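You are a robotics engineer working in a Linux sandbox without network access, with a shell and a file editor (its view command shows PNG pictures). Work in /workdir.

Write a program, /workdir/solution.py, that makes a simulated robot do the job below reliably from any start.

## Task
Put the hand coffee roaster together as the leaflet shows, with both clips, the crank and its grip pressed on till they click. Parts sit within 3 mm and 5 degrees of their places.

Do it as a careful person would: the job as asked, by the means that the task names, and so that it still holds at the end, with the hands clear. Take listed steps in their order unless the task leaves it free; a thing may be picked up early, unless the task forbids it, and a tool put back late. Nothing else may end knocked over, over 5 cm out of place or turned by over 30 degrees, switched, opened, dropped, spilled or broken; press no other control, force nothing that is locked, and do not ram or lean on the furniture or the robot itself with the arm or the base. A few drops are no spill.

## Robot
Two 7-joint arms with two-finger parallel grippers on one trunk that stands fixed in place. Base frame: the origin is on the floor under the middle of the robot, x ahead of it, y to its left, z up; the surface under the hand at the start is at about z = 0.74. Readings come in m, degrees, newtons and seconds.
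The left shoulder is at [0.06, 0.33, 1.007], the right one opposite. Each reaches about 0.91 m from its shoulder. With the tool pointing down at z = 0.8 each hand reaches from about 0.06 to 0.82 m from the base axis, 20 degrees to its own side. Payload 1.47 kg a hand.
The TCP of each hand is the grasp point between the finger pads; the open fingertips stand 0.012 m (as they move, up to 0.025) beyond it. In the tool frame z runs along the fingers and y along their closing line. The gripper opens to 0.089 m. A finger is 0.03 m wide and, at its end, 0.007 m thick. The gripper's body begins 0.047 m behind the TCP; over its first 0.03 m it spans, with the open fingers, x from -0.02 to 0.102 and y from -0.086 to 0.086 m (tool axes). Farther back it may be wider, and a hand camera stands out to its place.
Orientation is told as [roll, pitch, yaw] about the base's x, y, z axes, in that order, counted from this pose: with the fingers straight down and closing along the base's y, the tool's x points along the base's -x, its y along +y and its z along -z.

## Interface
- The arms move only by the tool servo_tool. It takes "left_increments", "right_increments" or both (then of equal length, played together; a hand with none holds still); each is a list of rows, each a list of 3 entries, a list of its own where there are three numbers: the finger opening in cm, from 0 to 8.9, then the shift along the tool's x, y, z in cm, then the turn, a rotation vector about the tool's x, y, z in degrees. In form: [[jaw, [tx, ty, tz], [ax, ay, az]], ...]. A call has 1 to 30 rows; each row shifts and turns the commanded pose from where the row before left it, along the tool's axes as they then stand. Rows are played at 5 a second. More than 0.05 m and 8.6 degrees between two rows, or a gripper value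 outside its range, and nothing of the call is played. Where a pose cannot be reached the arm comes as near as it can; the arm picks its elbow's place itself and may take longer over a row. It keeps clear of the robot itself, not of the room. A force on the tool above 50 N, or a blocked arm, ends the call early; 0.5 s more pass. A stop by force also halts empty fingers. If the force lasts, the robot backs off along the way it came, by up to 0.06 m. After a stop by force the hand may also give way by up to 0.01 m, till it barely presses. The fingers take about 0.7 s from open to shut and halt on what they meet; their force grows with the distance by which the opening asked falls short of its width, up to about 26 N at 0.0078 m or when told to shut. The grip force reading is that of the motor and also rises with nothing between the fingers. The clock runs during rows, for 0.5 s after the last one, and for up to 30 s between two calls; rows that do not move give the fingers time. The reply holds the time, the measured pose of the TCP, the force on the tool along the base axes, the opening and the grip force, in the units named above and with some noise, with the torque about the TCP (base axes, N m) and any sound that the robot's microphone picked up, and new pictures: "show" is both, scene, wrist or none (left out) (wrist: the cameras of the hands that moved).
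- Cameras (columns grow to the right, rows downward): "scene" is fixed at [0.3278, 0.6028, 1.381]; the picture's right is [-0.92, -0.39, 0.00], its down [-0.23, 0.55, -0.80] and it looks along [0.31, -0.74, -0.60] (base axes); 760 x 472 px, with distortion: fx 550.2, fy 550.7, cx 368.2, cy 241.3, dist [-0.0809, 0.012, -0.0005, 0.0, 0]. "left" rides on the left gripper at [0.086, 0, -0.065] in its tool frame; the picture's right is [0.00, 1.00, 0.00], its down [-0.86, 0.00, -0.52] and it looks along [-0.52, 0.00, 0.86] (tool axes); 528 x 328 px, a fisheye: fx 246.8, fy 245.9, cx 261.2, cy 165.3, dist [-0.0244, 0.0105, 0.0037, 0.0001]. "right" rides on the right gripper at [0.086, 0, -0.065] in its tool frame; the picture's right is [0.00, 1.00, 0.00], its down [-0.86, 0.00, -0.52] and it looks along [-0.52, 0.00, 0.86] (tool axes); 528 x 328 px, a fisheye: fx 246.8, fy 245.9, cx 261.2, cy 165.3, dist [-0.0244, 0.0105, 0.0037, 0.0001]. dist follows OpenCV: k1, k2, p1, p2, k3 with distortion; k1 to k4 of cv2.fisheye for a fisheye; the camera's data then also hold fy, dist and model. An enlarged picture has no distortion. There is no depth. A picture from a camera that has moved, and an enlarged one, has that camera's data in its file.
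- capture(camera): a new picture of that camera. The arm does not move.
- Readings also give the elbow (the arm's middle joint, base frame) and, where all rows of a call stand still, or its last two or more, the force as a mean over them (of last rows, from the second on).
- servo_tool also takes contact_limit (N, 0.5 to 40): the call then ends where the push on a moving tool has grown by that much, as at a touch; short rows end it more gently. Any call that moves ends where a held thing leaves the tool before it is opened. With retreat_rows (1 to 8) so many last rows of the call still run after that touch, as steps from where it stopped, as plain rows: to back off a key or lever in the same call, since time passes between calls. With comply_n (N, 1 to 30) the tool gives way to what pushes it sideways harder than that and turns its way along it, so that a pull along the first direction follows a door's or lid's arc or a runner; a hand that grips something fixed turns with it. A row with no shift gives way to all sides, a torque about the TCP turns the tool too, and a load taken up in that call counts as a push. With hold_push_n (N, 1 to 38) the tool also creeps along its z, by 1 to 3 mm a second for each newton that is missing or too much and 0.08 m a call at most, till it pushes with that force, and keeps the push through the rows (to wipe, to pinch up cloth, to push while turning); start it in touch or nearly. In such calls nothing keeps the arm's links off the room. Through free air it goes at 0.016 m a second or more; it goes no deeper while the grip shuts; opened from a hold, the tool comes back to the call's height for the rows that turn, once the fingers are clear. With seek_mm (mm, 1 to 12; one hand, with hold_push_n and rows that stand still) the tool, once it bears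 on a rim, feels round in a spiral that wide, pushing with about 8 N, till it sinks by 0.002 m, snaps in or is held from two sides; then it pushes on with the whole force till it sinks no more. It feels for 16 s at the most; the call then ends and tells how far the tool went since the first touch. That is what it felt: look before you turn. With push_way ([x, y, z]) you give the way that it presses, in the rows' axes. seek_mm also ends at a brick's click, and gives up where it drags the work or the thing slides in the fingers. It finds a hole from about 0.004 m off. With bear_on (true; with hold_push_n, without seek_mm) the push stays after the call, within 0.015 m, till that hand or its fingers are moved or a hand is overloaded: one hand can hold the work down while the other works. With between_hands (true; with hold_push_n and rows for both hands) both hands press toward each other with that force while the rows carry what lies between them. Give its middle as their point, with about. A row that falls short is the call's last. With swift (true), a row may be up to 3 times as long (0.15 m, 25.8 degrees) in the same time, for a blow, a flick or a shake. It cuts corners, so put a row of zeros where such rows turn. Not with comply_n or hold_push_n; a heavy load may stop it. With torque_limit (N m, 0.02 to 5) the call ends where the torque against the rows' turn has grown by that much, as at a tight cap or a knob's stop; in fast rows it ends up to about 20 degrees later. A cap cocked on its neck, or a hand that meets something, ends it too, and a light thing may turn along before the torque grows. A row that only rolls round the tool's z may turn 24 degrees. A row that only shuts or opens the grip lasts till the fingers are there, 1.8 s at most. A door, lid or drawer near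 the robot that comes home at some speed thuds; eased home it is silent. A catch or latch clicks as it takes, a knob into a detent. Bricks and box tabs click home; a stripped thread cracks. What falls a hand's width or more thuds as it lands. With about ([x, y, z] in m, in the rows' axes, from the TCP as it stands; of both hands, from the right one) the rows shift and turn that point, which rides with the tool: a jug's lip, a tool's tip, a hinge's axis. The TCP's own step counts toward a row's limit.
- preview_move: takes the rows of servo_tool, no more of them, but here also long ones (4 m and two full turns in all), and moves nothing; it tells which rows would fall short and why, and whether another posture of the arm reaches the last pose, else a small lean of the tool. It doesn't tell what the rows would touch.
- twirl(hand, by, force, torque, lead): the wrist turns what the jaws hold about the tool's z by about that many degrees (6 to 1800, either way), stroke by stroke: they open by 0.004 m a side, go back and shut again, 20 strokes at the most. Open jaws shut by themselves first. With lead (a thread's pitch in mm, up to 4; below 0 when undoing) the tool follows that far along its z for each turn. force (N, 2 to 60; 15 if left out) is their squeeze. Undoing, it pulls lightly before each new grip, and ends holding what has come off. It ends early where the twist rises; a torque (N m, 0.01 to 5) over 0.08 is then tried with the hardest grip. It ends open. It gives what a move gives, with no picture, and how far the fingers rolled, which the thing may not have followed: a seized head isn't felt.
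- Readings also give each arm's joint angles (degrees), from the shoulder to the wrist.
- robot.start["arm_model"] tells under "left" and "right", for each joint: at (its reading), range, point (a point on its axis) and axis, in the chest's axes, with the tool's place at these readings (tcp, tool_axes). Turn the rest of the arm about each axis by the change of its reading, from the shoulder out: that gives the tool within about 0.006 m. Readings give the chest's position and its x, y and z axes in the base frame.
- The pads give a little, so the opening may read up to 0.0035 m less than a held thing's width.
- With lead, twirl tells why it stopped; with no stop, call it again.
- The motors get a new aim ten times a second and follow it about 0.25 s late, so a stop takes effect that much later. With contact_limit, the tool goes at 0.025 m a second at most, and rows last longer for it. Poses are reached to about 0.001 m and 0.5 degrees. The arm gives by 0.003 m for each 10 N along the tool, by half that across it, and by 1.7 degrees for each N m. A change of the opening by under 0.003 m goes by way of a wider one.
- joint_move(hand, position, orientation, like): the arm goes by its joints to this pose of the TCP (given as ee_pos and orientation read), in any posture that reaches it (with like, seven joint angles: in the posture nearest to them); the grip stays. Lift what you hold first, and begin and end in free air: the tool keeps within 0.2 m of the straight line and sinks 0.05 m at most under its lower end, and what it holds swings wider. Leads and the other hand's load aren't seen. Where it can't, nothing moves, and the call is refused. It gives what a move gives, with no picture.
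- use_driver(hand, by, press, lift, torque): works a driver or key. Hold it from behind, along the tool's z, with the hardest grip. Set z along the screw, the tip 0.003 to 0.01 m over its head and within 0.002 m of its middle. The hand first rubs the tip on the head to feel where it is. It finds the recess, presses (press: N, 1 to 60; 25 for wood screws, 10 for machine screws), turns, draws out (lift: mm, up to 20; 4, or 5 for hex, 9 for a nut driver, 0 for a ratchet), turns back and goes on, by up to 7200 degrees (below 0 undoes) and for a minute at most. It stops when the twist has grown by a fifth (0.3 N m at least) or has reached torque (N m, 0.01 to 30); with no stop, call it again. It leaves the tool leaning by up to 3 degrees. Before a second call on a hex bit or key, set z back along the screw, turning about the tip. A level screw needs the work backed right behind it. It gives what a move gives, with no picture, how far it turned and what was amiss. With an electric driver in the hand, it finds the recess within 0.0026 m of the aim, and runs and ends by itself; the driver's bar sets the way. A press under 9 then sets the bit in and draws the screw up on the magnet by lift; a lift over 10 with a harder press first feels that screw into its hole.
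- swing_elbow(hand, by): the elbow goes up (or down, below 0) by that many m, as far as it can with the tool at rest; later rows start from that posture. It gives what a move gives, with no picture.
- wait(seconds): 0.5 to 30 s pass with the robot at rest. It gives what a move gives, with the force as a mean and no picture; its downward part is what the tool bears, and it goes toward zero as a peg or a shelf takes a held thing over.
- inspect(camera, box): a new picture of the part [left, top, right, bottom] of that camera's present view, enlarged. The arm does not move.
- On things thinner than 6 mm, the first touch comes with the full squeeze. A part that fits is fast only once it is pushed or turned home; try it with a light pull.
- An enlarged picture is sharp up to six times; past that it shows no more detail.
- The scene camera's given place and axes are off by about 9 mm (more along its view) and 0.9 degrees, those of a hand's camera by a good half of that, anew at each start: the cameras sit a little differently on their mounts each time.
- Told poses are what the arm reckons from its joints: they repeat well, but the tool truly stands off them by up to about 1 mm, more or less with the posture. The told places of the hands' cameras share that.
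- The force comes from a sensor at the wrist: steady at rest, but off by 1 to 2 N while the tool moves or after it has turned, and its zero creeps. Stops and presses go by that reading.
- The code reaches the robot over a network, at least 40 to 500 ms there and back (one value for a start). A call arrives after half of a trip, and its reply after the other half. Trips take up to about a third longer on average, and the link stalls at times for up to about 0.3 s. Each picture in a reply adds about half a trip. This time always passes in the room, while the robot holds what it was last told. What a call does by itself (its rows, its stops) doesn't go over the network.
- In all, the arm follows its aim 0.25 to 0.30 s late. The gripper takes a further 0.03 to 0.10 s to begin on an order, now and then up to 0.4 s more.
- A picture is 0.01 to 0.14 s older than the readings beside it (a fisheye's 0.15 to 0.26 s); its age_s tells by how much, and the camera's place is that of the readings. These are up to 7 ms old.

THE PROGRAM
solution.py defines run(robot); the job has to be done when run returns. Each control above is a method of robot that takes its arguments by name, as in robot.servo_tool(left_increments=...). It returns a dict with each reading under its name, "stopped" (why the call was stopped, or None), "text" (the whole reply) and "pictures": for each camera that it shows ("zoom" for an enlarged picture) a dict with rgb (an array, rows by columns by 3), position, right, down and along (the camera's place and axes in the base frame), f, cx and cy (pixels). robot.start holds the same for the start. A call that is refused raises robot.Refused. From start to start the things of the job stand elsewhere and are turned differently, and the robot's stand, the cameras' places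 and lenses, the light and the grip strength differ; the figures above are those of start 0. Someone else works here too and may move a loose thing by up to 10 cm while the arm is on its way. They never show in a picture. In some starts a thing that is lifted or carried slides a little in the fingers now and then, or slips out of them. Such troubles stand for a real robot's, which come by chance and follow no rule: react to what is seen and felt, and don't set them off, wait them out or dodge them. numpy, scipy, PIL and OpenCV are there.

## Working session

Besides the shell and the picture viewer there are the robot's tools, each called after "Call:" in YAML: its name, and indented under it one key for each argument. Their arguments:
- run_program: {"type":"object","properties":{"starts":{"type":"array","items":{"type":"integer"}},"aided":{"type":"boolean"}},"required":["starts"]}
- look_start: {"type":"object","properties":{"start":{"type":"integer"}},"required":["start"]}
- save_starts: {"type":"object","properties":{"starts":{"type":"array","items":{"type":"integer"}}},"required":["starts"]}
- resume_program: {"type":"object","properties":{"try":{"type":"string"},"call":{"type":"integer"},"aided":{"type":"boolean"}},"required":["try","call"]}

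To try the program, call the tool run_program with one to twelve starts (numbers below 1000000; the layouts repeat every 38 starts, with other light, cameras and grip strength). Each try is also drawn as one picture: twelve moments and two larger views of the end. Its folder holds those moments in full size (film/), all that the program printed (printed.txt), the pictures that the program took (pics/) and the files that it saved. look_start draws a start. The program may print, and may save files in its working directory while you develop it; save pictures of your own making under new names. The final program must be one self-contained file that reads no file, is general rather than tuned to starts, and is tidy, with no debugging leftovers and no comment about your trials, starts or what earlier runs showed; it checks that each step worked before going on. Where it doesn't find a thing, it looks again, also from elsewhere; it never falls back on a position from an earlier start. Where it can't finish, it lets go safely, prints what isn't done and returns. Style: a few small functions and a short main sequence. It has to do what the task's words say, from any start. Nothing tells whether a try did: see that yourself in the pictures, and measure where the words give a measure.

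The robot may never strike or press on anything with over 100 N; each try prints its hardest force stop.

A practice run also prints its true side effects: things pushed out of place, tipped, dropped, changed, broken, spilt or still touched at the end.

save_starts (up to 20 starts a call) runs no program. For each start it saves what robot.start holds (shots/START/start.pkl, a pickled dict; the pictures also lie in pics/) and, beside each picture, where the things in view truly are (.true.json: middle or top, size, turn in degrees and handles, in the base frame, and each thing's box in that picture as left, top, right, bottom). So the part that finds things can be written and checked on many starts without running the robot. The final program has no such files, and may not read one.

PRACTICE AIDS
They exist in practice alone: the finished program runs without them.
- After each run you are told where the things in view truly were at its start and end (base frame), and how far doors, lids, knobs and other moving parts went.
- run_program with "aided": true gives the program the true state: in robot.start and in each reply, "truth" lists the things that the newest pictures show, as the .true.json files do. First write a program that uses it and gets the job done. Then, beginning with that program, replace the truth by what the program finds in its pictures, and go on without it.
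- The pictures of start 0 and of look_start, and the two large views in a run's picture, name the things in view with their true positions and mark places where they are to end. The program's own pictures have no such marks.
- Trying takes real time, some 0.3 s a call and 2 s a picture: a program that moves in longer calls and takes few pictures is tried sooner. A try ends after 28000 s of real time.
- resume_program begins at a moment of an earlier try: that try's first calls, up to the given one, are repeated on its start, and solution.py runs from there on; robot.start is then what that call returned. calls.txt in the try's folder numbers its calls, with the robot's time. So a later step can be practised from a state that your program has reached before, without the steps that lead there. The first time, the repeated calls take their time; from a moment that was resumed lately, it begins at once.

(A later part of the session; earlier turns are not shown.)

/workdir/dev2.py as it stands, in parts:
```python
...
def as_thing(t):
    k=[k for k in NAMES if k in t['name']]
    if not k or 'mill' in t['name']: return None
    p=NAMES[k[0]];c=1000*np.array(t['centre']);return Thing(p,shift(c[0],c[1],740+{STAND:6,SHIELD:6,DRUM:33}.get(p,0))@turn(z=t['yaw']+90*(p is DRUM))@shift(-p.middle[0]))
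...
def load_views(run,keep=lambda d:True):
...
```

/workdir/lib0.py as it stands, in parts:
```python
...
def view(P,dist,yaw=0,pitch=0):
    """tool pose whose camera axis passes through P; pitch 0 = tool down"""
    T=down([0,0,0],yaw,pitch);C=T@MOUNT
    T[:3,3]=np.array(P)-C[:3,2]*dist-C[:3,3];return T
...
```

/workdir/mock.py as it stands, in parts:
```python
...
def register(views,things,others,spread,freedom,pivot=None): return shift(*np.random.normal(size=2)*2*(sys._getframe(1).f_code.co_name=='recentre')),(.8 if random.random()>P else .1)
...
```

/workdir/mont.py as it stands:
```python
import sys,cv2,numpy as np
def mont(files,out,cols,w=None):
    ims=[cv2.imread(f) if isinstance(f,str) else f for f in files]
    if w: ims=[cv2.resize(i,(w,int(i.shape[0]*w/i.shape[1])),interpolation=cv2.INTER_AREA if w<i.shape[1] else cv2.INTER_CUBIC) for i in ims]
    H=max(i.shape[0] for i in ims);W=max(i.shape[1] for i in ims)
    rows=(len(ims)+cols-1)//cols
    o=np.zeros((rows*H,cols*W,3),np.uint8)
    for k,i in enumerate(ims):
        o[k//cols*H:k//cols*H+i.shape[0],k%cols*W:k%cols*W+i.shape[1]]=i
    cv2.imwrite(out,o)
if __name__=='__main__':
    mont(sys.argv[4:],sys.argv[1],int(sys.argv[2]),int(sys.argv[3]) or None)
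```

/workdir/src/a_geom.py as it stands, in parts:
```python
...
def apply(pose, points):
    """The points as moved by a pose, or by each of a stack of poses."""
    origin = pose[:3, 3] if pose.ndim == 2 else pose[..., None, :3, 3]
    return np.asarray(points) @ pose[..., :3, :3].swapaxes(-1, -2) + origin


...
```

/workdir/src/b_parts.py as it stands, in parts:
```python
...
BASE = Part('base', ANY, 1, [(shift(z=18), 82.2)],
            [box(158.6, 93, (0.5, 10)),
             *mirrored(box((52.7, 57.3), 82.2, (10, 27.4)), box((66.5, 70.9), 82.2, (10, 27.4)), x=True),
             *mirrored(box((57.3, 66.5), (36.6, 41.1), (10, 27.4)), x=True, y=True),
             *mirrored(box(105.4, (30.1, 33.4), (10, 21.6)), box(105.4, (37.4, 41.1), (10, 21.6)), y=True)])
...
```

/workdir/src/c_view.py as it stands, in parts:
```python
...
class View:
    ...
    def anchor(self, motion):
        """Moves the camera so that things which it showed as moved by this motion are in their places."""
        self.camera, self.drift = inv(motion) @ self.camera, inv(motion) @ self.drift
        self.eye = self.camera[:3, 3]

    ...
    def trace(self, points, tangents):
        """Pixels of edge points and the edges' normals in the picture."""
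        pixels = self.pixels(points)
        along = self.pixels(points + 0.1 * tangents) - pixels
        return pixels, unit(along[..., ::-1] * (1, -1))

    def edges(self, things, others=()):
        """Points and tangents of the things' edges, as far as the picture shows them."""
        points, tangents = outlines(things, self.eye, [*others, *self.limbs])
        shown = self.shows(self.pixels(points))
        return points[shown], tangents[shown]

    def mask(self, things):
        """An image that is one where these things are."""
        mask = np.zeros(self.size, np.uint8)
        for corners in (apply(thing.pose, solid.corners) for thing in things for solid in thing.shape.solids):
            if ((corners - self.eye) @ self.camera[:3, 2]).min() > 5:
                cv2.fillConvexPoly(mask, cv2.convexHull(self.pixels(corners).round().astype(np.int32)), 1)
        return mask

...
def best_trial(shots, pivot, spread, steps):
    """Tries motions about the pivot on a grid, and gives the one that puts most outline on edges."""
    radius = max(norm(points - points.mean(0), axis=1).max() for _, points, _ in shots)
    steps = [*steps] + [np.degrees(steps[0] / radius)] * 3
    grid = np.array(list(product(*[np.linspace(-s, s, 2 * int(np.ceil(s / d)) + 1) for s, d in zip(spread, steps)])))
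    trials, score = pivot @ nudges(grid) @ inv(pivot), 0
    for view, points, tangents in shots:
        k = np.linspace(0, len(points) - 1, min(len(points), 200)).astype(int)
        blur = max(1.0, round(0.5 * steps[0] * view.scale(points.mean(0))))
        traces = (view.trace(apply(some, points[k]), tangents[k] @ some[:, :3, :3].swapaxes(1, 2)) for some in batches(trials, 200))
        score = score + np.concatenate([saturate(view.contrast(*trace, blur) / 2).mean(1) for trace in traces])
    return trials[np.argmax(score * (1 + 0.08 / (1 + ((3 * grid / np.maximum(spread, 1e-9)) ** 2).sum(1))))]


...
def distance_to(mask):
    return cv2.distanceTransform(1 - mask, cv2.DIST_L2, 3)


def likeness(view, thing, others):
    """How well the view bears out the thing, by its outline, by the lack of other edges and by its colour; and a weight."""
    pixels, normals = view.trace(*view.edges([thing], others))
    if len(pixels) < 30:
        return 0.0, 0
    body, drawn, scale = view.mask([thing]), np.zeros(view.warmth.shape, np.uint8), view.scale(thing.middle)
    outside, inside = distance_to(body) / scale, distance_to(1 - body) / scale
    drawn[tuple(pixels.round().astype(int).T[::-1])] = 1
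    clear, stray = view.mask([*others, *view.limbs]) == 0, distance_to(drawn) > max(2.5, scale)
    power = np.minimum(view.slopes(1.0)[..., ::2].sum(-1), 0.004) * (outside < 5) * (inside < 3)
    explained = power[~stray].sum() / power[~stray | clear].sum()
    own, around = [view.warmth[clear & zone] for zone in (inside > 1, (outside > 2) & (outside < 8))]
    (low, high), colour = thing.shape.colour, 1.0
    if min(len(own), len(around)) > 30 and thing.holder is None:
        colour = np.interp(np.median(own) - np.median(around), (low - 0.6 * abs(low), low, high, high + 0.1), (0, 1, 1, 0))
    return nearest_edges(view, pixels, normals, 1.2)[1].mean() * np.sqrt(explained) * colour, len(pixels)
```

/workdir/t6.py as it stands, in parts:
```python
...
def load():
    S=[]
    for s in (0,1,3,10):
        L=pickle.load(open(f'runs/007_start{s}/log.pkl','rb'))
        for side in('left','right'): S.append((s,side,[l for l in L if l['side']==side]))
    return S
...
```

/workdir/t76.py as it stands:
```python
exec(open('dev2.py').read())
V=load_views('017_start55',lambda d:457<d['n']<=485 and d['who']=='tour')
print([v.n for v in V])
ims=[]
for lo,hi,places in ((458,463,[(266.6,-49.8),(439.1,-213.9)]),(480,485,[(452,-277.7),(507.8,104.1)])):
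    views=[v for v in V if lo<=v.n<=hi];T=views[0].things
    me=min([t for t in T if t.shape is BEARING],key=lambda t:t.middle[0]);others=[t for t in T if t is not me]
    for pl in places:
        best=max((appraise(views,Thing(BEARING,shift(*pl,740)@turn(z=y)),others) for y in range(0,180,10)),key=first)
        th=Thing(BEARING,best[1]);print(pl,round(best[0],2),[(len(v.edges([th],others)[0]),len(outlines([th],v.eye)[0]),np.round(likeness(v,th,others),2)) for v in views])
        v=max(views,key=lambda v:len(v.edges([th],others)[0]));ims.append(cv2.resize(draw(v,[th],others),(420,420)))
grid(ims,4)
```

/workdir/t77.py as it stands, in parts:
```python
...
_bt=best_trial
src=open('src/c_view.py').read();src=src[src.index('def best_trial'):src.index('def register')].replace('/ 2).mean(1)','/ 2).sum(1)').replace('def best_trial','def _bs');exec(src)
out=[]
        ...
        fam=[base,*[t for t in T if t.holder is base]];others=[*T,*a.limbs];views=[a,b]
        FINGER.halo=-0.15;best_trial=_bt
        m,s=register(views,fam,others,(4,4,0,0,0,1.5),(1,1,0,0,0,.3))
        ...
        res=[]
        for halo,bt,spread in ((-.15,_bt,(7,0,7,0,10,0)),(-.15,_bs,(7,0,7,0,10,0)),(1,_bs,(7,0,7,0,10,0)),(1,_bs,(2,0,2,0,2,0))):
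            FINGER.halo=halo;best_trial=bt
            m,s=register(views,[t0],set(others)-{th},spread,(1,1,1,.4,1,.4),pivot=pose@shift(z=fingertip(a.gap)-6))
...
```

```bash
cd /workdir && export OMP_NUM_THREADS=1 OPENBLAS_NUM_THREADS=1 && cp old/src_017/a_geom.py old/src_017/b_parts.py src/ && cat > ed.py <<'E'
def sub(f,a,b,n=1):
    f='/workdir/src/'+f;s=open(f).read();assert s.count(a)>=1,(f,a);assert n!=1 or s.count(a)==1,('several',f,a);open(f,'w').write(s.replace(a,b))
E
python3 - <<'E'
from ed import sub
sub('c_view.py','''    pixels, normals = view.trace(*view.edges([thing], others))
    if len(pixels) < 30:
''','''    pixels, normals = view.trace(*view.edges([thing], others))
    off_fingers = distance_to(view.mask(view.limbs))[tuple(pixels.astype(int).T[::-1])] > view.f / 100
    pixels, normals = pixels[off_fingers], normals[off_fingers]
    if len(pixels) < 30:
''')
sub('c_view.py','/ 2).mean(1) for','/ 2).sum(1) for')
E
python3 t76.py
python3 - <<'E'
s=open('t77.py').read()
s=s.replace("FINGER.halo=-0.15;best_trial=_bt","pass").replace("FINGER.halo=halo;best_trial=bt","pass")
s=s.replace("((-.15,_bt,(7,0,7,0,10,0)),(-.15,_bs,(7,0,7,0,10,0)),(1,_bs,(7,0,7,0,10,0)),(1,_bs,(2,0,2,0,2,0)))","((0,0,(7,0,7,0,10,0)),(0,0,(2,0,2,0,3,0)),(0,0,(0,0,0,0,0,0)))")
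open('t77.py','w').write(s)
E
(timeout 330 python3 t77.py /tmp/g1.pkl $(cd runs; echo 017*) > /tmp/g1.log 2>&1 & timeout 330 python3 t77.py /tmp/g2.pkl $(cd runs; echo 016*) > /tmp/g2.log 2>&1; wait); cat /tmp/g1.log /tmp/g2.log
cat > t78.py <<'E'
import pickle,numpy as np
np.set_printoptions(precision=1,suppress=True,linewidth=200)
D=[d for k in (1,2) for d in pickle.load(open(f'/tmp/g{k}.pkl','rb')) if d[3] is not None and not(d[0]=='017_start1' and d[1]>420)]
print(len(D),len({d[0] for d in D}))
S=np.array([[r[0] for r in d[4]] for d in D]);E=np.array([[np.linalg.norm(r[1]-d[3]) for r in d[4]] for d in D]);k=np.arange(len(D))
def show(n,e): print(n,'mean %.3f'%e.mean(),'>2',(e>2).sum(),'>3',(e>3).sum(),'>4',(e>4).sum())
for j in range(3): show(j,E[:,j])
for j in (1,2):
  for b in (0,.01,.02,.03,.05,.08): show((j,b),np.where(S[:,j]+b>S[:,0],E[:,j],E[:,0]))
for d,e in zip(D,E):
    if e.max()>2.7 and np.ptp(e)>1: print(d[0],d[1],d[2][:7],d[5],' | '.join('%.2f %s e%.1f'%(r[0],r[2][[0,2,4]],np.linalg.norm(r[1]-d[3])) for r in d[4]))
E
python3 t78.py
```

```text
[459, 461, 463, 475, 477, 479, 481, 483, 485]
(266.6, -49.8) 0.0 [(0, 522, array([0., 0.])), (0, 517, array([0., 0.])), (116, 504, array([ 0., 36.]))]
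(439.1, -213.9) 0.39 [(580, 580, array([  0.35, 580.  ])), (690, 690, array([  0.36, 690.  ])), (525, 525, array([  0.47, 525.  ]))]
(452, -277.7) 0.0 [(54, 495, array([0., 0.])), (27, 500, array([0., 0.])), (0, 524, array([0., 0.]))]
(507.8, 104.1) 0.0 [(127, 500, array([0., 0.])), (0, 538, array([0., 0.])), (0, 510, array([0., 0.]))]
669 21
0 mean 2.084 >2 51 >3 9 >4 7
1 mean 2.092 >2 50 >3 14 >4 10
2 mean 2.110 >2 47 >3 15 >4 11
(1, 0) mean 2.085 >2 51 >3 10 >4 8
(1, 0.01) mean 2.078 >2 46 >3 9 >4 8
(1, 0.02) mean 2.077 >2 46 >3 9 >4 8
(1, 0.03) mean 2.077 >2 46 >3 9 >4 8
(1, 0.05) mean 2.072 >2 45 >3 9 >4 8
(1, 0.08) mean 2.076 >2 47 >3 11 >4 8
(2, 0) mean 2.087 >2 48 >3 10 >4 8
(2, 0.01) mean 2.086 >2 44 >3 10 >4 8
(2, 0.02) mean 2.083 >2 45 >3 10 >4 8
(2, 0.03) mean 2.077 >2 44 >3 10 >4 7
(2, 0.05) mean 2.075 >2 42 >3 9 >4 7
(2, 0.08) mean 2.075 >2 39 >3 9 >4 7
017_start14 232 snuffer [147, 183] 0.51 [ 0.2  1.2 -6.5] e2.8 | 0.50 [-0.8  0.8 -1.2] e1.3 | 0.49 [-0.9  0.6 -0.1] e1.2
017_start18 608 clip [273, 259] 0.57 [-3.1  2.7  2.2] e3.3 | 0.56 [-2.9  2.6  1.9] e3.2 | 0.53 [-1.4  1.6  0.6] e2.0
017_start18 611 clip [263, 253] 0.52 [-5.4  5.4  2.1] e6.2 | 0.55 [-2.9  2.8  2.7] e2.5 | 0.51 [-1.5  1.7  0.5] e1.6
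017_start3 532 wind sh [200, 311] 0.70 [1.1 0.8 0.4] e6.6 | 0.66 [-0.6  1.9 -1.6] e4.5 | 0.69 [0.5 0.2 0.2] e6.7
017_start3 537 wind sh [207, 242] 0.70 [-2.6  6.4 -0.3] e0.8 | 0.70 [-0.8  2.1 -1.2] e4.1 | 0.68 [-0.1  0.2  0. ] e6.3
017_start3 542 wind sh [194, 335] 0.68 [-1.5  6.4  1. ] e2.4 | 0.68 [-0.1  0.1  0.1] e5.8 | 0.68 [-0.1  0.1  0.1] e5.8
017_start38 555 clip [289, 300] 0.45 [-3.2  2.6  4. ] e3.2 | 0.45 [-2.4  2.1  2.5] e2.9 | 0.37 [-0.7  0.6  0.4] e1.9
017_start51 344 snuffer [165, 84] 0.47 [ 0.3  1.2 -0.4] e1.5 | 0.51 [ 1.5  1.3 -3.2] e1.4 | 0.42 [ 0.1 -0.2  0.2] e2.8
016_start11 521 clip [287, 347] 0.59 [ 2.6  3.7 -3.5] e1.8 | 0.29 [ 2.3 -1.8  0.3] e5.4 | 0.29 [ 0.5 -1.4 -0.7] e5.8
016_start11 524 clip [287, 350] 0.58 [ 2.9  3.8 -3.8] e0.8 | 0.32 [ 0.1 -3.   3.5] e6.7 | 0.31 [ 0.5 -1.3 -0.6] e5.2
016_start12 613 clip [272, 267] 0.49 [ 0.1 -0.8 -0.1] e2.2 | 0.48 [ 1.4 -1.8 -2.3] e1.5 | 0.52 [-0.5 -0.1  0.3] e2.8
016_start13 600 wind sh [266, 229] 0.68 [ 4.   4.9 -5.6] e2.1 | 0.50 [ 1.6  2.8 -2.3] e2.1 | 0.46 [ 0.   0.6 -0. ] e3.4
016_start13 610 wind sh [264, 228] 0.76 [ 4.   4.8 -5.2] e1.1 | 0.56 [ 1.7  2.6 -2.5] e1.4 | 0.52 [ 0.2  0.6 -0.3] e3.1
016_start5 624 clip [483, 306] 0.47 [-1.5  4.1  1.6] e1.1 | 0.40 [0.9 1.3 1.6] e3.0 | 0.41 [1.3 1.2 0.6] e2.9
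016_start5 627 clip [483, 301] 0.49 [-1.4  4.3  0.8] e0.7 | 0.38 [1.  1.5 0.6] e3.1 | 0.38 [1.2 1.4 0.3] e3.1
016_start6 631 clip [274, 38] 0.76 [ 1.2  5.  -3.7] e1.5 | 0.69 [ 2.6  3.1 -3.4] e2.5 | 0.43 [-1.5 -0.8  0.4] e6.0
016_start6 634 clip [274, 94] 0.56 [ 1.4  5.3 -5.2] e1.7 | 0.50 [ 2.8  2.8 -3.1] e3.3 | 0.34 [-1.4 -1.1  0.5] e6.3
```

```bash
cd /workdir && export OMP_NUM_THREADS=1 OPENBLAS_NUM_THREADS=1 && cat > t79.py <<'E'
# support of mounted parts in look_around views of the whole roaster
exec(open('dev2.py').read())
import sys
out=[]
for run in sys.argv[2:]:
    V=load_views(run,lambda d:d['who']=='tour' and any(h is not None and d['things'][h][0]=='base' for _,_,h in d['things']))
    groups=[]
    for v in V:
        base=[t for t in v.things if t.shape is BASE][0]
        if norm(v.pixels(base.middle+(0,0,35))-264)>70: continue
        if groups and v.n-groups[-1][-1].n<5 and len(groups[-1])<3: groups[-1].append(v)
        else: groups.append([v])
    for views in groups:
        if len(views)<2: continue
        T=views[-1].things;base=[t for t in T if t.shape is BASE][0];fam=[base,*[t for t in T if t.holder is base]]
        m,s=register(views,[base],T,(4,4,0,0,0,1.5),(1,1,0,0,0,.3))
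        if s<.3: continue
        for t in fam: t.pose=m@t.pose
        for v in views: v.anchor(register([v],[base],T,(1.5,1.5,0,0,0,0),(.7,.7,.3,0,0,0))[0])
        for t in fam[1:]:
            m,s=register(views,[t],T,(2,2,2,0,0,0),(1,1,1,.5,.5,.5))
            c=[(1000*np.array(x['centre']),x['tilt']) for x in views[-1].truth or [] if as_thing(x) and as_thing(x).shape is t.shape]
            c=min(c,key=lambda c:norm(c[0]-t.middle)) if c else None
            out.append((run,views[-1].n,t.shape.name,s,apply(m,t.middle)-t.middle,[len(v.edges([t],T)[0]) for v in views],c and (c[0]-t.middle,c[1])))
    pickle.dump(out,open(sys.argv[1],'wb'))
E
(timeout 330 python3 t79.py /tmp/a1.pkl $(cd runs; echo 017*) > /tmp/g1.log 2>&1 & timeout 330 python3 t79.py /tmp/a2.pkl $(cd runs; echo 016*) > /tmp/g2.log 2>&1; wait); cat /tmp/g1.log /tmp/g2.log
cat > t80.py <<'E'
import pickle,numpy as np
np.set_printoptions(precision=2,suppress=True,linewidth=200)
D=[d for k in (1,2) for d in pickle.load(open(f'/tmp/a{k}.pkl','rb'))]
for name in dict.fromkeys(d[2] for d in D):
    E=[d for d in D if d[2]==name and not(d[0]=='017_start1' and d[1]>420)]
    print(name,len(E),'sup',np.percentile([d[3] for d in E],[0,1,5,50]),'move',np.percentile([np.linalg.norm(d[4]) for d in E],[50,95,100]),'pts',np.percentile([sum(d[5]) for d in E],[0,5,50]))
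for d in D:
    if d[6] and (np.linalg.norm(d[6][0])>4 or d[6][1]>4 and d[2] not in('drum','crank')) or d[3]<.25 and max(d[5])>30: print(d[0],d[1],d[2],'%.2f'%d[3],d[4],d[5],d[6])
E
python3 t80.py | head -70
```

```text
wind shield 339 sup [0.   0.43 0.5  0.64] move [0.98 3.17 4.29] pts [  0. 274. 637.]
stand 368 sup [0.49 0.51 0.56 0.66] move [0.98 2.49 3.82] pts [246. 355. 431.]
chaff pan 234 sup [0.44 0.49 0.53 0.64] move [0.9  2.52 3.88] pts [292.  508.  981.5]
burner cup 228 sup [0.   0.49 0.56 0.7 ] move [1.05 2.93 3.78] pts [ 26.   129.35 202.5 ]
wick 217 sup [0. 0. 0. 0.] move [0.   0.52 3.75] pts [0. 0. 0.]
flame ring 203 sup [0.   0.53 0.63 0.74] move [1.03 2.42 4.56] pts [  0.  119.2 175. ]
snuffer lid 190 sup [0.   0.   0.57 0.7 ] move [0.98 3.11 4.73] pts [ 0. 66. 88.]
bearing block 266 sup [0.   0.18 0.24 0.37] move [2.34 3.72 4.24] pts [  3.  210.5 324. ]
drum 117 sup [0.37 0.39 0.49 0.62] move [2.26 3.42 5.06] pts [453.  642.8 663. ]
crank 100 sup [0.22 0.4  0.43 0.54] move [2.13 3.66 4.32] pts [212.   242.45 360.5 ]
clip 224 sup [0.22 0.26 0.45 0.55] move [1.46 3.09 3.85] pts [520.   727.15 882.5 ]
grip 45 sup [0.27 0.31 0.36 0.41] move [2.28 3.48 3.88] pts [424.  433.4 465. ]
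017_start1 429 stand 0.20 [ 1.97 -1.21  2.48] [350, 332, 335] (array([-6.67,  1.13,  8.  ]), 17)
017_start1 491 stand 0.19 [-0.75 -1.5   2.22] [332, 334, 335] (array([-6.94, -0.15,  6.98]), 17)
017_start1 565 stand 0.18 [-1.21 -0.84  2.53] [350, 332, 335] (array([-8.76,  1.91,  6.85]), 16)
017_start1 626 stand 0.16 [-1.85 -1.05  0.7 ] [331, 333, 335] (array([-9.14,  0.85,  6.25]), 16)
017_start1 653 stand 0.17 [-1.64 -0.92  0.34] [331, 334, 336] (array([-9.12,  0.71,  7.09]), 16)
017_start1 733 stand 0.15 [-2.06 -0.4  -1.62] [332, 334, 335] (array([-10.1 ,   0.63,   7.25]), 15)
017_start1 807 stand 0.17 [-2.66  0.31 -2.53] [352, 332, 335] (array([-11.42,   1.98,   7.5 ]), 15)
017_start1 869 stand 0.15 [-2.31  0.06 -2.42] [332, 333, 335] (array([-11.18,   0.67,   7.13]), 15)
017_start1 942 stand 0.16 [-2.44  0.5  -2.4 ] [352, 332, 335] (array([-11.58,   2.02,   7.34]), 15)
017_start18 630 bearing block 0.24 [-2.36 -1.64  2.19] [0, 180] (array([-0.52,  0.25,  1.17]), 0)
017_start19 515 bearing block 0.24 [-1.08  2.05  2.04] [221, 0, 15] (array([-0.78,  0.19,  0.71]), 0)
017_start19 572 bearing block 0.21 [-1.96  1.63  2.05] [6, 0, 232] (array([-0.68, -0.4 ,  0.71]), 0)
017_start3 869 crank 0.50 [ 0.39  3.88 -1.86] [15, 172, 140] (array([-1.03,  5.94, -0.04]), 90)
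017_start3 869 bearing block 0.28 [-2.34  1.02  0.06] [230, 0, 53] (array([-0.63,  5.09, -0.64]), 0)
017_start3 869 bearing block 0.26 [-0.01 -0.84 -1.84] [0, 174, 133] (array([-1.15,  4.58, -0.64]), 0)
017_start3 869 clip 0.41 [-0.84  2.7  -0.98] [219, 350, 350] (array([-0.79,  5.  , -0.09]), 2)
017_start3 869 clip 0.40 [0.01 3.24 2.08] [350, 221, 323] (array([-0.7 ,  5.51, -0.09]), 2)
017_start3 869 drum 0.38 [-0.29  1.95  0.09] [217, 232, 201] (array([-0.74,  6.67,  0.31]), 90)
017_start3 887 drum 0.37 [ 0.67  0.53 -0.08] [210, 257, 206] (array([ 0.28, -4.02, -0.69]), 90)
017_start4 557 wind shield 0.69 [ 2.04 -1.9  -2.12] [284, 375, 0] (array([-3.34,  2.19,  0.2 ]), 3)
017_start4 557 bearing block 0.18 [-1.82 -1.39  1.62] [0, 229, 11] (array([-1.1 ,  3.04,  0.45]), 0)
017_start4 633 bearing block 0.24 [1.7  2.17 2.18] [113, 230, 0] (array([-0.27, -0.28,  0.45]), 0)
017_start51 564 bearing block 0.21 [-0.4  -0.19 -0.75] [236, 0, 17] (array([-0.96, -0.02, -0.47]), 0)
017_start51 638 bearing block 0.22 [ 0.91  1.88 -1.85] [238, 0, 18] (array([-0.01,  2.08, -0.92]), 0)
017_start51 657 drum 0.52 [1.23 1.73 0.78] [221, 257, 222] (array([-0.95, -4.53, -0.97]), 90)
017_start51 657 bearing block 0.24 [0.62 0.56 0.1 ] [0, 0, 234] (array([ 0.02,  0.92, -0.92]), 0)
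017_start51 717 bearing block 0.23 [0.89 0.86 1.35] [0, 0, 234] (array([-1.06, -0.15, -0.92]), 0)
017_start55 710 clip 0.27 [ 0.19 -2.4  -2.42] [321, 349, 210] (array([   0.29,   29.67, -112.18]), 180)
017_start55 722 clip 0.29 [ 0.45 -2.76 -2.09] [317, 349, 207] (array([   0.22,   29.43, -112.18]), 180)
017_start55 782 clip 0.26 [ 0.59 -1.81 -2.35] [323, 349, 210] (array([   0.45,   29.32, -112.13]), 180)
017_start55 800 clip 0.22 [ 1.47 -2.08 -1.7 ] [253, 349, 187] (array([   1.21,   29.04, -112.13]), 180)
017_start55 800 drum 0.51 [ 0.75 -4.23  2.68] [194, 219, 244] (array([ 0.99, -3.92,  1.27]), 90)
017_start55 843 bearing block 0.22 [-2.52  1.44  0.47] [22, 0, 174] (array([-0.53, -0.95,  1.32]), 0)
017_start55 843 clip 0.24 [ 1.77  0.7  -2.4 ] [350, 349, 229] (array([   2.22,   28.9 , -112.13]), 180)
017_start55 861 clip 0.26 [ 1.92 -2.22 -1.94] [318, 349, 206] (array([   3.04,   29.09, -112.13]), 180)
017_start7 562 bearing block 0.25 [-0.27  1.79 -0.82] [0, 199, 29] (array([-0.07,  1.7 ,  0.45]), 0)
017_start8 659 drum 0.56 [0.97 1.85 0.97] [217, 223, 234] (array([-1.09,  4.33,  1.  ]), 90)
017_start8 659 bearing block 0.16 [-1.94 -1.14 -0.84] [17, 198, 0] (array([-0.45,  3.16,  1.05]), 0)
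017_start8 717 drum 0.51 [0.92 0.97 0.62] [206, 221, 237] (array([1.69, 6.33, 2.  ]), 90)
017_start8 717 crank 0.47 [ 2.29  3.15 -1.84] [153, 15, 180] (array([-0.12,  5.5 ,  0.65]), 90)
017_start8 717 bearing block 0.31 [ 0.26 -1.71 -2.36] [172, 0, 169] (array([-0.37,  4.18,  1.05]), 0)
017_start8 717 bearing block 0.19 [-0.64  0.76 -0.71] [34, 198, 0] (array([0.71, 4.15, 1.05]), 0)
017_start8 717 clip 0.48 [0.43 3.09 0.27] [351, 185, 350] (array([0.13, 4.32, 1.6 ]), 2)
017_start8 717 clip 0.53 [0.8  3.48 0.62] [320, 296, 229] (array([0.36, 4.81, 1.6 ]), 2)
017_start8 735 bearing block 0.17 [-2.   -1.95  1.17] [0, 198, 0] (array([0.76, 5.12, 1.05]), 0)
017_start8 735 clip 0.45 [0.7  3.48 0.6 ] [174, 301, 201] (array([0.4 , 4.78, 1.6 ]), 2)
016_start0 303 wick 0.25 [0.02 0.15 0.09] [75, 110, 89] (array([-0.34, -0.16,  1.04]), 0)
016_start10 218 wick 0.21 [ 1.2  -0.88  1.45] [74, 83, 105] (array([0.65, 0.41, 0.83]), 0)
016_start10 755 bearing block 0.22 [-2.11 -0.95  2.41] [0, 231, 43] (array([-0.54,  2.04,  0.27]), 0)
016_start11 570 bearing block 0.25 [-2.68 -0.81  2.14] [192, 0, 23] (array([0.35, 2.57, 0.21]), 0)
016_start11 627 bearing block 0.24 [-1.47  2.1   1.83] [186, 0, 71] (array([0.28, 2.72, 0.21]), 0)
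016_start12 658 bearing block 0.33 [ 2.78 -0.49  1.84] [37, 228, 0] (array([ 3.88, -1.17,  0.57]), 0)
016_start13 449 burner cup 0.57 [ 2.33 -0.77  0.7 ] [135, 124, 142] (array([ 4.49, -0.97, -0.6 ]), 0)
016_start13 449 wick 0.00 [0. 0. 0.] [0, 0, 0] (array([ 4.33, -1.41, -0.1 ]), 0)
016_start13 449 flame ring 0.77 [ 4.07 -1.73 -1.12] [193, 193, 191] (array([ 4.03, -1.93, -0.6 ]), 0)
016_start13 449 snuffer lid 0.75 [ 4.35 -1.69 -0.76] [244, 247, 249] (array([ 4.28, -1.43, -1.  ]), 0)
016_start15 514 wind shield 0.61 [ 0.98 -1.49 -0.97] [296, 276, 267] (array([ 0.24, -0.86, -0.23]), 180)
016_start15 541 wind shield 0.61 [ 0.92 -1.41 -0.42] [267, 274, 296] (array([ 0.39, -0.71, -0.12]), 180)Exception ignored on flushing sys.stdout:
BrokenPipeError: [Errno 32] Broken pipe
```

```bash
cd /workdir && python3 t80.py 2>/dev/null | tail -n +71 | grep -v "bearing\|wick" | cut -c1-150 | head -20; for r in runs/01[4-7]_*; do echo -n "$(grep -c 'heard: snap' $r/log.txt) "; done; echo; cat src/f_plan.py; cat t32.py t72.py
```

```text
016_start15 605 wind shield 0.60 [ 0.92 -1.5  -0.8 ] [296, 275, 267] (array([ 0.25, -0.62, -0.12]), 180)
016_start15 753 wind shield 0.70 [ 1.92  2.26 -2.12] [363, 219, 0] (array([ 0.15, -0.4 , -0.11]), 180)
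016_start15 805 wind shield 0.65 [ 2.21  2.33 -2.84] [296, 269, 0] (array([ 0.98, -0.48, -0.58]), 180)
016_start15 822 wind shield 0.62 [ 0.2  -0.65  0.38] [0, 209, 363] (array([ 0.2 , -0.61, -0.58]), 180)
016_start15 838 wind shield 0.65 [ 2.09  2.19 -2.01] [296, 243, 0] (array([ 0.37, -0.58, -0.58]), 180)
016_start15 880 wind shield 0.66 [ 1.92  1.76 -0.17] [0, 266, 296] (array([ 0.14, -0.6 , -0.58]), 180)
016_start15 896 wind shield 0.66 [ 1.86  2.24 -0.9 ] [296, 241, 0] (array([ 0.3 , -0.51, -0.58]), 180)
016_start16 696 drum 0.64 [-0.86  3.4  -0.21] [212, 228, 236] (array([-1.1 ,  4.89,  0.94]), 90)
016_start16 696 crank 0.49 [ 0.01  2.29 -1.29] [117, 27, 178] (array([-0.46,  4.6 ,  0.59]), 90)
016_start9 900 drum 0.52 [0.06 1.35 1.41] [224, 229, 210] (array([-1.78,  6.14,  1.12]), 90)
016_start9 900 crank 0.22 [ 1.63 -2.    0.62] [19, 142, 95] (array([-1.36,  5.99,  0.77]), 90)
016_start9 900 clip 0.51 [-1.2   2.93  0.33] [227, 348, 320] (array([-1.51,  3.74,  0.72]), 2)
016_start9 900 clip 0.47 [-1.42  2.33  2.28] [350, 220, 350] (array([-2.12,  4.51,  0.72]), 2)
0 4 0 2 0 0 4 0 2 4 4 0 0 0 0 0 0 0 0 0 0 0 0 0 0 4 4 4 4 4 4 0 4 4 4 4 0 4 4 4 4 4 4 4 4 4 4 4 


# ---------------------------------------------------------------- choosing a grasp

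# By how much the fingers are wider than a part when they come and when they go, and how far they may spring open.
SLACK, EASE, SPRING = 8, 4, 18
UP = shift(z=55)


@dataclass
class Plan:
    """Which hand takes a part, the hand's pose there, the part's pose in the hand, its width there, and where it goes."""
    hand: Hand
    pick: np.ndarray
    grasp: np.ndarray
    width: float
    target: np.ndarray = None


@lru_cache
def grasps(part):
    """The poses in which a hand can hold the part, the widths between its fingers, and what each grasp costs."""
    found = []
    for rank, (centre, width) in enumerate(part.pinches):
        sheet = np.array(list(product(range(-40, 41), (width / 2 - 0.4,), range(-40, 41))))
        patch, hand = apply(centre, sheet[part.distance(apply(centre, sheet)) < 0]), gripper(width + 1, width + 1)[::2]
        for tilt, flip, depth, side in product(range(-180, 180, 10), (0, 180) if len(part.symmetries) == 1 else (0,),
                                               (-18, -12, -6, 0, 3, 5, 7, 9, 12, 16, 22), (0, -8, 8)):
            pose = centre @ turn(y=180 + tilt) @ turn(z=flip) @ shift(side, 0, depth - fingertip(width))
            x, _, z = (apply(inv(pose), patch) - (0, 0, fingertip(width))).T
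            pressed = -z[(abs(x) < 13) & (z < -2.5) & (z > -38)]
            near = apply(pose, hand)
            near = near[((near > part.low - 1) & (near < part.high + 1)).all(1)]
            if len(pressed) > 12 and pressed.mean() > 3.5 and (part.distance(near) > 0).all():
                found.append((pose, width, 20 / np.sqrt(len(pressed)) + 14 / (pressed.mean() - 2.5)
                              + abs(depth) / 20 + abs(side) / 8 + abs(tilt) / 15 + np.sqrt(rank)))
    return [np.array(column) for column in zip(*found)]


def obstacles(bench, thing):
    """Charts of the heights of all else, widened by several margins; beside a fallen thing the fingers may feel for the table."""
    heights = bench.heights(bench.family(thing))
    if not thing.upright:
        heights[heights < TABLE + 2] = min(TABLE - 1, thing.corners[:, 2].max() - 10)
    return [(margin, widened(heights, margin)) for margin in (1.5, 4.5, 9, 18)]


def crowding(poses, hand, maps):
    """What the nearness of other things costs these points of a hand at each pose; infinite where they would touch one."""
    points, bulky = apply(poses.astype(np.float32), hand), np.clip(-hand[:, 2] / 40, 0, 1)
    cells = cells_at(points) @ (1, CELLS[0])
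    touches = [(heights.ravel()[cells] + 0.8 + margin * bulky > points[..., 2]).any(1) for margin, heights in maps]
    return np.where(touches[0], np.inf, np.sum(touches[1:], axis=0))


def access(hand, part, pose, maps, slacks, hover, among=True):
    """The hand's poses on the part at this pose, by symmetry and grasp, and what it costs to get to each from the hover."""
    poses, widths, _ = grasps(part)
    ends, openings = (pose @ part.symmetries)[:, None] @ poses, np.minimum(widths + slacks, WIDE)
    costs, able = np.full(ends.shape[:2], np.inf), (ends[..., 2, 2] < -0.1) & among
    costs[able] = np.maximum(hand.strain(ends[able]), hand.strain(hover @ ends[able]))
    for width, opening in set(zip(widths, openings)):
        for some in batches(np.argwhere(np.isfinite(costs) & (widths == width)), 300):
            costs[tuple(some.T)] += crowding(ends[tuple(some.T)], gripper(width, opening), maps)
    return ends, costs


def picking(hand, thing, maps, doubt):
    """For each grasp: the hand's handiest pose on the thing as it lies, and the cost; doubt varies it."""
    ends, costs = access(hand, thing.shape, thing.pose, maps, SLACK, UP)
    leverage = abs(np.cross(thing.middle - apply(ends, [(0, 0, 20)])[..., 0, :], ends[..., :3, 1])[..., 2])
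    costs += leverage / 20 + abs(hand.posture(ends)[2] - hand.posture(hand.pose)[2]) / 300 + doubt * np.random.random(costs.shape)
    return ends[costs.argmin(0), range(ends.shape[1])], costs.min(0) + grasps(thing.shape)[2]


def placing(hand, part, target, maps, hover, picks=None, among=True):
    """For each grasp: the part's pose in the hand that takes it to the target most handily after these picks, and the cost."""
    ends, costs = access(hand, part, target, maps, np.maximum(EASE, SPRING - grasps(part)[1]), hover, among)
    if picks is not None:
        able = np.nonzero(np.isfinite(costs))
        costs[able] += abs(hand.posture(ends[able])[2] - hand.posture(picks[able[1]])[2]) / 300
    return inv(ends[costs.argmin(0), range(ends.shape[1])]) @ target, costs.min(0)


def plan(hands, thing, maps, targets, hover=UP, doubt=0):
    """The cheapest way for one of these hands to take the thing to one of the targets, or None."""
    widths, options = grasps(thing.shape)[1], [(np.inf, None)]
    for hand in hands:
        picks, pick_costs = picking(hand, thing, maps, doubt)
        for target in targets if np.isfinite(pick_costs).any() else ():
            held, costs = placing(hand, thing.shape, target, maps, hover, picks, np.isfinite(pick_costs))
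            k = (pick_costs + costs).argmin()
            options.append((pick_costs[k] + costs[k], Plan(hand, picks[k], held[k], widths[k], target)))
    return min(options, key=first)[1]


@lru_cache
def outer_hand(width):
    return KDTree(gripper(width, min(width + SPRING, WIDE)))


def keep_apart(holds, widths):
    """Whether two hands with these poses on a part stay clear of each other, also as either one comes or goes."""
    tree, others = outer_hand(widths[0]), outer_hand(widths[1]).data
    for a, b in ((0, 0), (15, 0), (0, 15), (35, 0), (0, 35)):
        points = apply(inv(holds[0] @ shift(z=-a)) @ holds[1] @ shift(z=-b), others)
        depths = np.maximum(-np.minimum(points[:, 2], others[:, 2]), 0)
        if (tree.query(points, distance_upper_bound=40)[0] < 5 + depths / 12).any():
            return False
    return True


def meeting(hands, holds):
    """The part's handiest pose for two hands that hold it like this, each from its own side; and the cost."""
    poses, costs = shift(450, 0, 1000) @ nudges(np.c_[np.zeros((3000, 3)), Rotation.random(3000).as_rotvec(degrees=True)]), 0
    for hand, hold in zip(hands, holds):
        _, sideways, upward = (poses @ hold)[:, :3, 2].T
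        strain = np.maximum(hand.strain(poses @ hold), hand.strain(poses @ hold @ shift(z=-60)))
        costs = costs + np.where((sideways * hand.sign < -0.45) & (upward < 0.15), strain, np.inf)
    return poses[costs.argmin()], costs.min()


def plan_swap(bench, hands, thing, maps, target, hover, doubt):
    """How one hand can pick the thing up and pass it to one of these, which takes it to the target: two plans, or None."""
    (poses, widths, costs), options = grasps(thing.shape), []
    for giver, taker in ((bench.other(hand), hand) for hand in hands):
        picks, pick_costs = picking(giver, thing, maps, doubt)
        held, place_costs = placing(taker, thing.shape, target, maps, hover)
        weights = [np.exp(-some / 4) for some in (pick_costs, place_costs + costs)]
        if all(some.any() for some in weights):
            for a, b in zip(*[np.random.choice(len(some), 2500, p=some / some.sum()) for some in weights]):
                grasp = inv(thing.shape.symmetries[np.random.randint(len(thing.shape.symmetries))] @ poses[a])
                options.append((pick_costs[a] + place_costs[b] + costs[b], Plan(giver, picks[a], grasp, widths[a]),
                                Plan(taker, None, held[b], widths[b])))
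    for _, giving, taking in sorted(options, key=first):
        holds = inv(giving.grasp), inv(taking.grasp)
        if angle(holds[0][:3, 2], holds[1][:3, 2]) > 70 and keep_apart(holds, (giving.width, taking.width)):
            giving.target, cost = meeting((giving.hand, taking.hand), holds)
            if cost < 3:
                return giving, taking


def open_spots(bench, thing, poses):
    """For each of these poses of the thing: how far it would stay from everything else."""
    free = (bench.table & (bench.ground < TABLE + 5)).astype(np.uint8)
    room = np.minimum(CELL * distance_to(1 - free), distances(bench.rest(bench.family(thing))))
    points = lattice(*zip(thing.shape.low, thing.shape.high), 10)
    return value_under(apply(poses, points), room).min(1)


def plan_relay(bench, thing, maps, onward, doubt):
    """A way to set the thing down in the open, as upright as can be and with a way onward; it may have to topple into place."""
    zones = [np.array([shift(x, side * y) for x, y in product(range(360, 621, 20), range(0, 261, 20))]) for side in (-1, 1)]
    for attitude in attitudes(thing.shape):
        lying, spots = centred(thing.shape, attitude), []
        for zone, yaw in product(zones, range(0, 360, 45)):
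            room = open_spots(bench, thing, zone @ turn(z=yaw) @ lying)
            if room.max() > 15:
                spots.append(zone[np.argmax(np.minimum(room, 60) - norm(zone[:, :2, 3] - (470, 0), axis=1) / 8)] @ turn(z=yaw))
        *footprint, height = np.ptp(apply(attitude, thing.shape.corners), axis=0)
        spots = ([spot for spot in spots if onward(spot @ lying)] or spots) if height < 4 * min(footprint) else []
        for lean, gap in ((0, 0), (14, 2), (22, 8)):
            leans = [centred(thing.shape, turn(*way) @ attitude) for way in {(lean, 0), (-lean, 0), (0, lean), (0, -lean)}]
            targets = [shift(z=gap) @ spot @ leaning for spot, leaning in product(spots, leans)]
            if chosen := plan(bench.hands, thing, maps, targets, UP, doubt):
                return chosen


def plan_shove(bench, thing, maps):
    """A hand, its pose beside the thing, and the stroke with which its shut fingers push that towards open table."""
    rng, count, points = np.random.default_rng(), 2000, apply(thing.pose, thing.shape.points[::4])
    ways, aside = unit(rng.normal(size=(count, 3)) * (1, 1, 0)), rng.normal(size=(count, 1)) * thing.shape.radius / 4
    tips = thing.middle + ways * (((thing.corners - thing.middle) @ ways.T).min(0)[:, None] - 22) + aside * np.cross(ways, (0, 0, 1))
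    poses = nudges(np.c_[tips, rng.normal(size=(count, 3)) * (14, 14, 0)]) @ rng.choice(BEARINGS[:36], count)
    poses[:, :3, 3] = tips - fingertip(0) * poses[:, :3, 2]
    hand, others, lifts, costs = apply(poses, gripper(0, 0)[::3]), maps[0][1], [], abs(aside[:, 0]) / 10
    for heights, way in ((widened(bench.heights([]), 4) - 2, 0), *[(others, way) for way in range(0, 71, 14)]):
        lifts.append((value_under(hand + way * ways[:, None], heights) + 1 - hand[..., 2]).max(1))
        costs += 40 * (value_under(points + 0.7 * way * ways[:, None], others) > points[:, 2] + 5).mean(1)
    poses[:, 2, 3] += (lift := np.max(lifts, axis=0))
    costs += np.where(lift < 1, lift / 5, np.inf) - np.minimum(open_spots(bench, thing, nudges(np.c_[48 * ways, 0 * ways]) @ thing.pose), 40) / 4
    costs = np.array([costs + np.maximum(hand.strain(poses), hand.strain(UP @ poses)) for hand in bench.hands])
    if np.isinf(costs.min()):
        raise Trouble(f'the fingers do not get at the {thing.shape.name}')
    side, k = np.unravel_index(costs.argmin(), costs.shape)
    return bench.hands[side], poses[k], shift(*70 * ways[k])
exec(open('dev2.py').read())
class FakeRobot:
    def __init__(s,start=0): s.start=pickle.load(open(f'/workdir/shots/{start}/start.pkl','rb'))
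def restore(path):
    state,b=pickle.load(open(path,'rb')),Bench(FakeRobot())
    b.things=[Thing(PARTS[n],p) for n,p,_ in state['things']]
    for t,(_,_,h) in zip(b.things,state['things']): t.holder=None if h is None else b.things[h]
    b.base,b.ground=b.things[0],state['ground'].astype(np.float32)
    return b,state['tag']
def show(bench,path='/workdir/v/a.png'):
    h=bench.heights([]);im=cv2.applyColorMap(np.clip((h-740)*2,0,255).astype(np.uint8),cv2.COLORMAP_JET)
    for t in bench.things:
        c=cells_at(t.middle);cv2.putText(im,t.shape.name[:5],(int(c[0])+8,int(c[1])),0,.4,(255,255,255))
    return im
# mock: every part first lies in a random attitude
exec(open('mock.py').read().split("if __name__")[0])
for f in ('hand_over','shove','set_down'):
    def w(*a,f=f,g=globals()[f]): print('[',f,end=' ] ',flush=True);return g(*a)
    globals()[f]=w
b,m=setup(sys.argv[1]);t=time.time()
for step in LEAFLET:
    th=min((x for x in b.things if x.shape is step.part and x.holder is not b.base),key=lambda x:x.middle[0])
    if step.part is not DRUM:
        A=attitudes(th.shape);a=random.choice(A[1:]);th.holder=None
        while True:
            th.pose=shift(random.uniform(380,700),random.uniform(-300,300))@turn(z=random.random()*360)@centred(th.shape,a)
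            if open_spots(b,th,th.pose[None])[0]>1: break
        print(step.part.name,th.middle.round(),a[2,:3].round(1),end=' ')
    try: do_step(b,step)
    except Trouble: break
    print(m.n,'%.0f'%(time.time()-t),flush=True)
```

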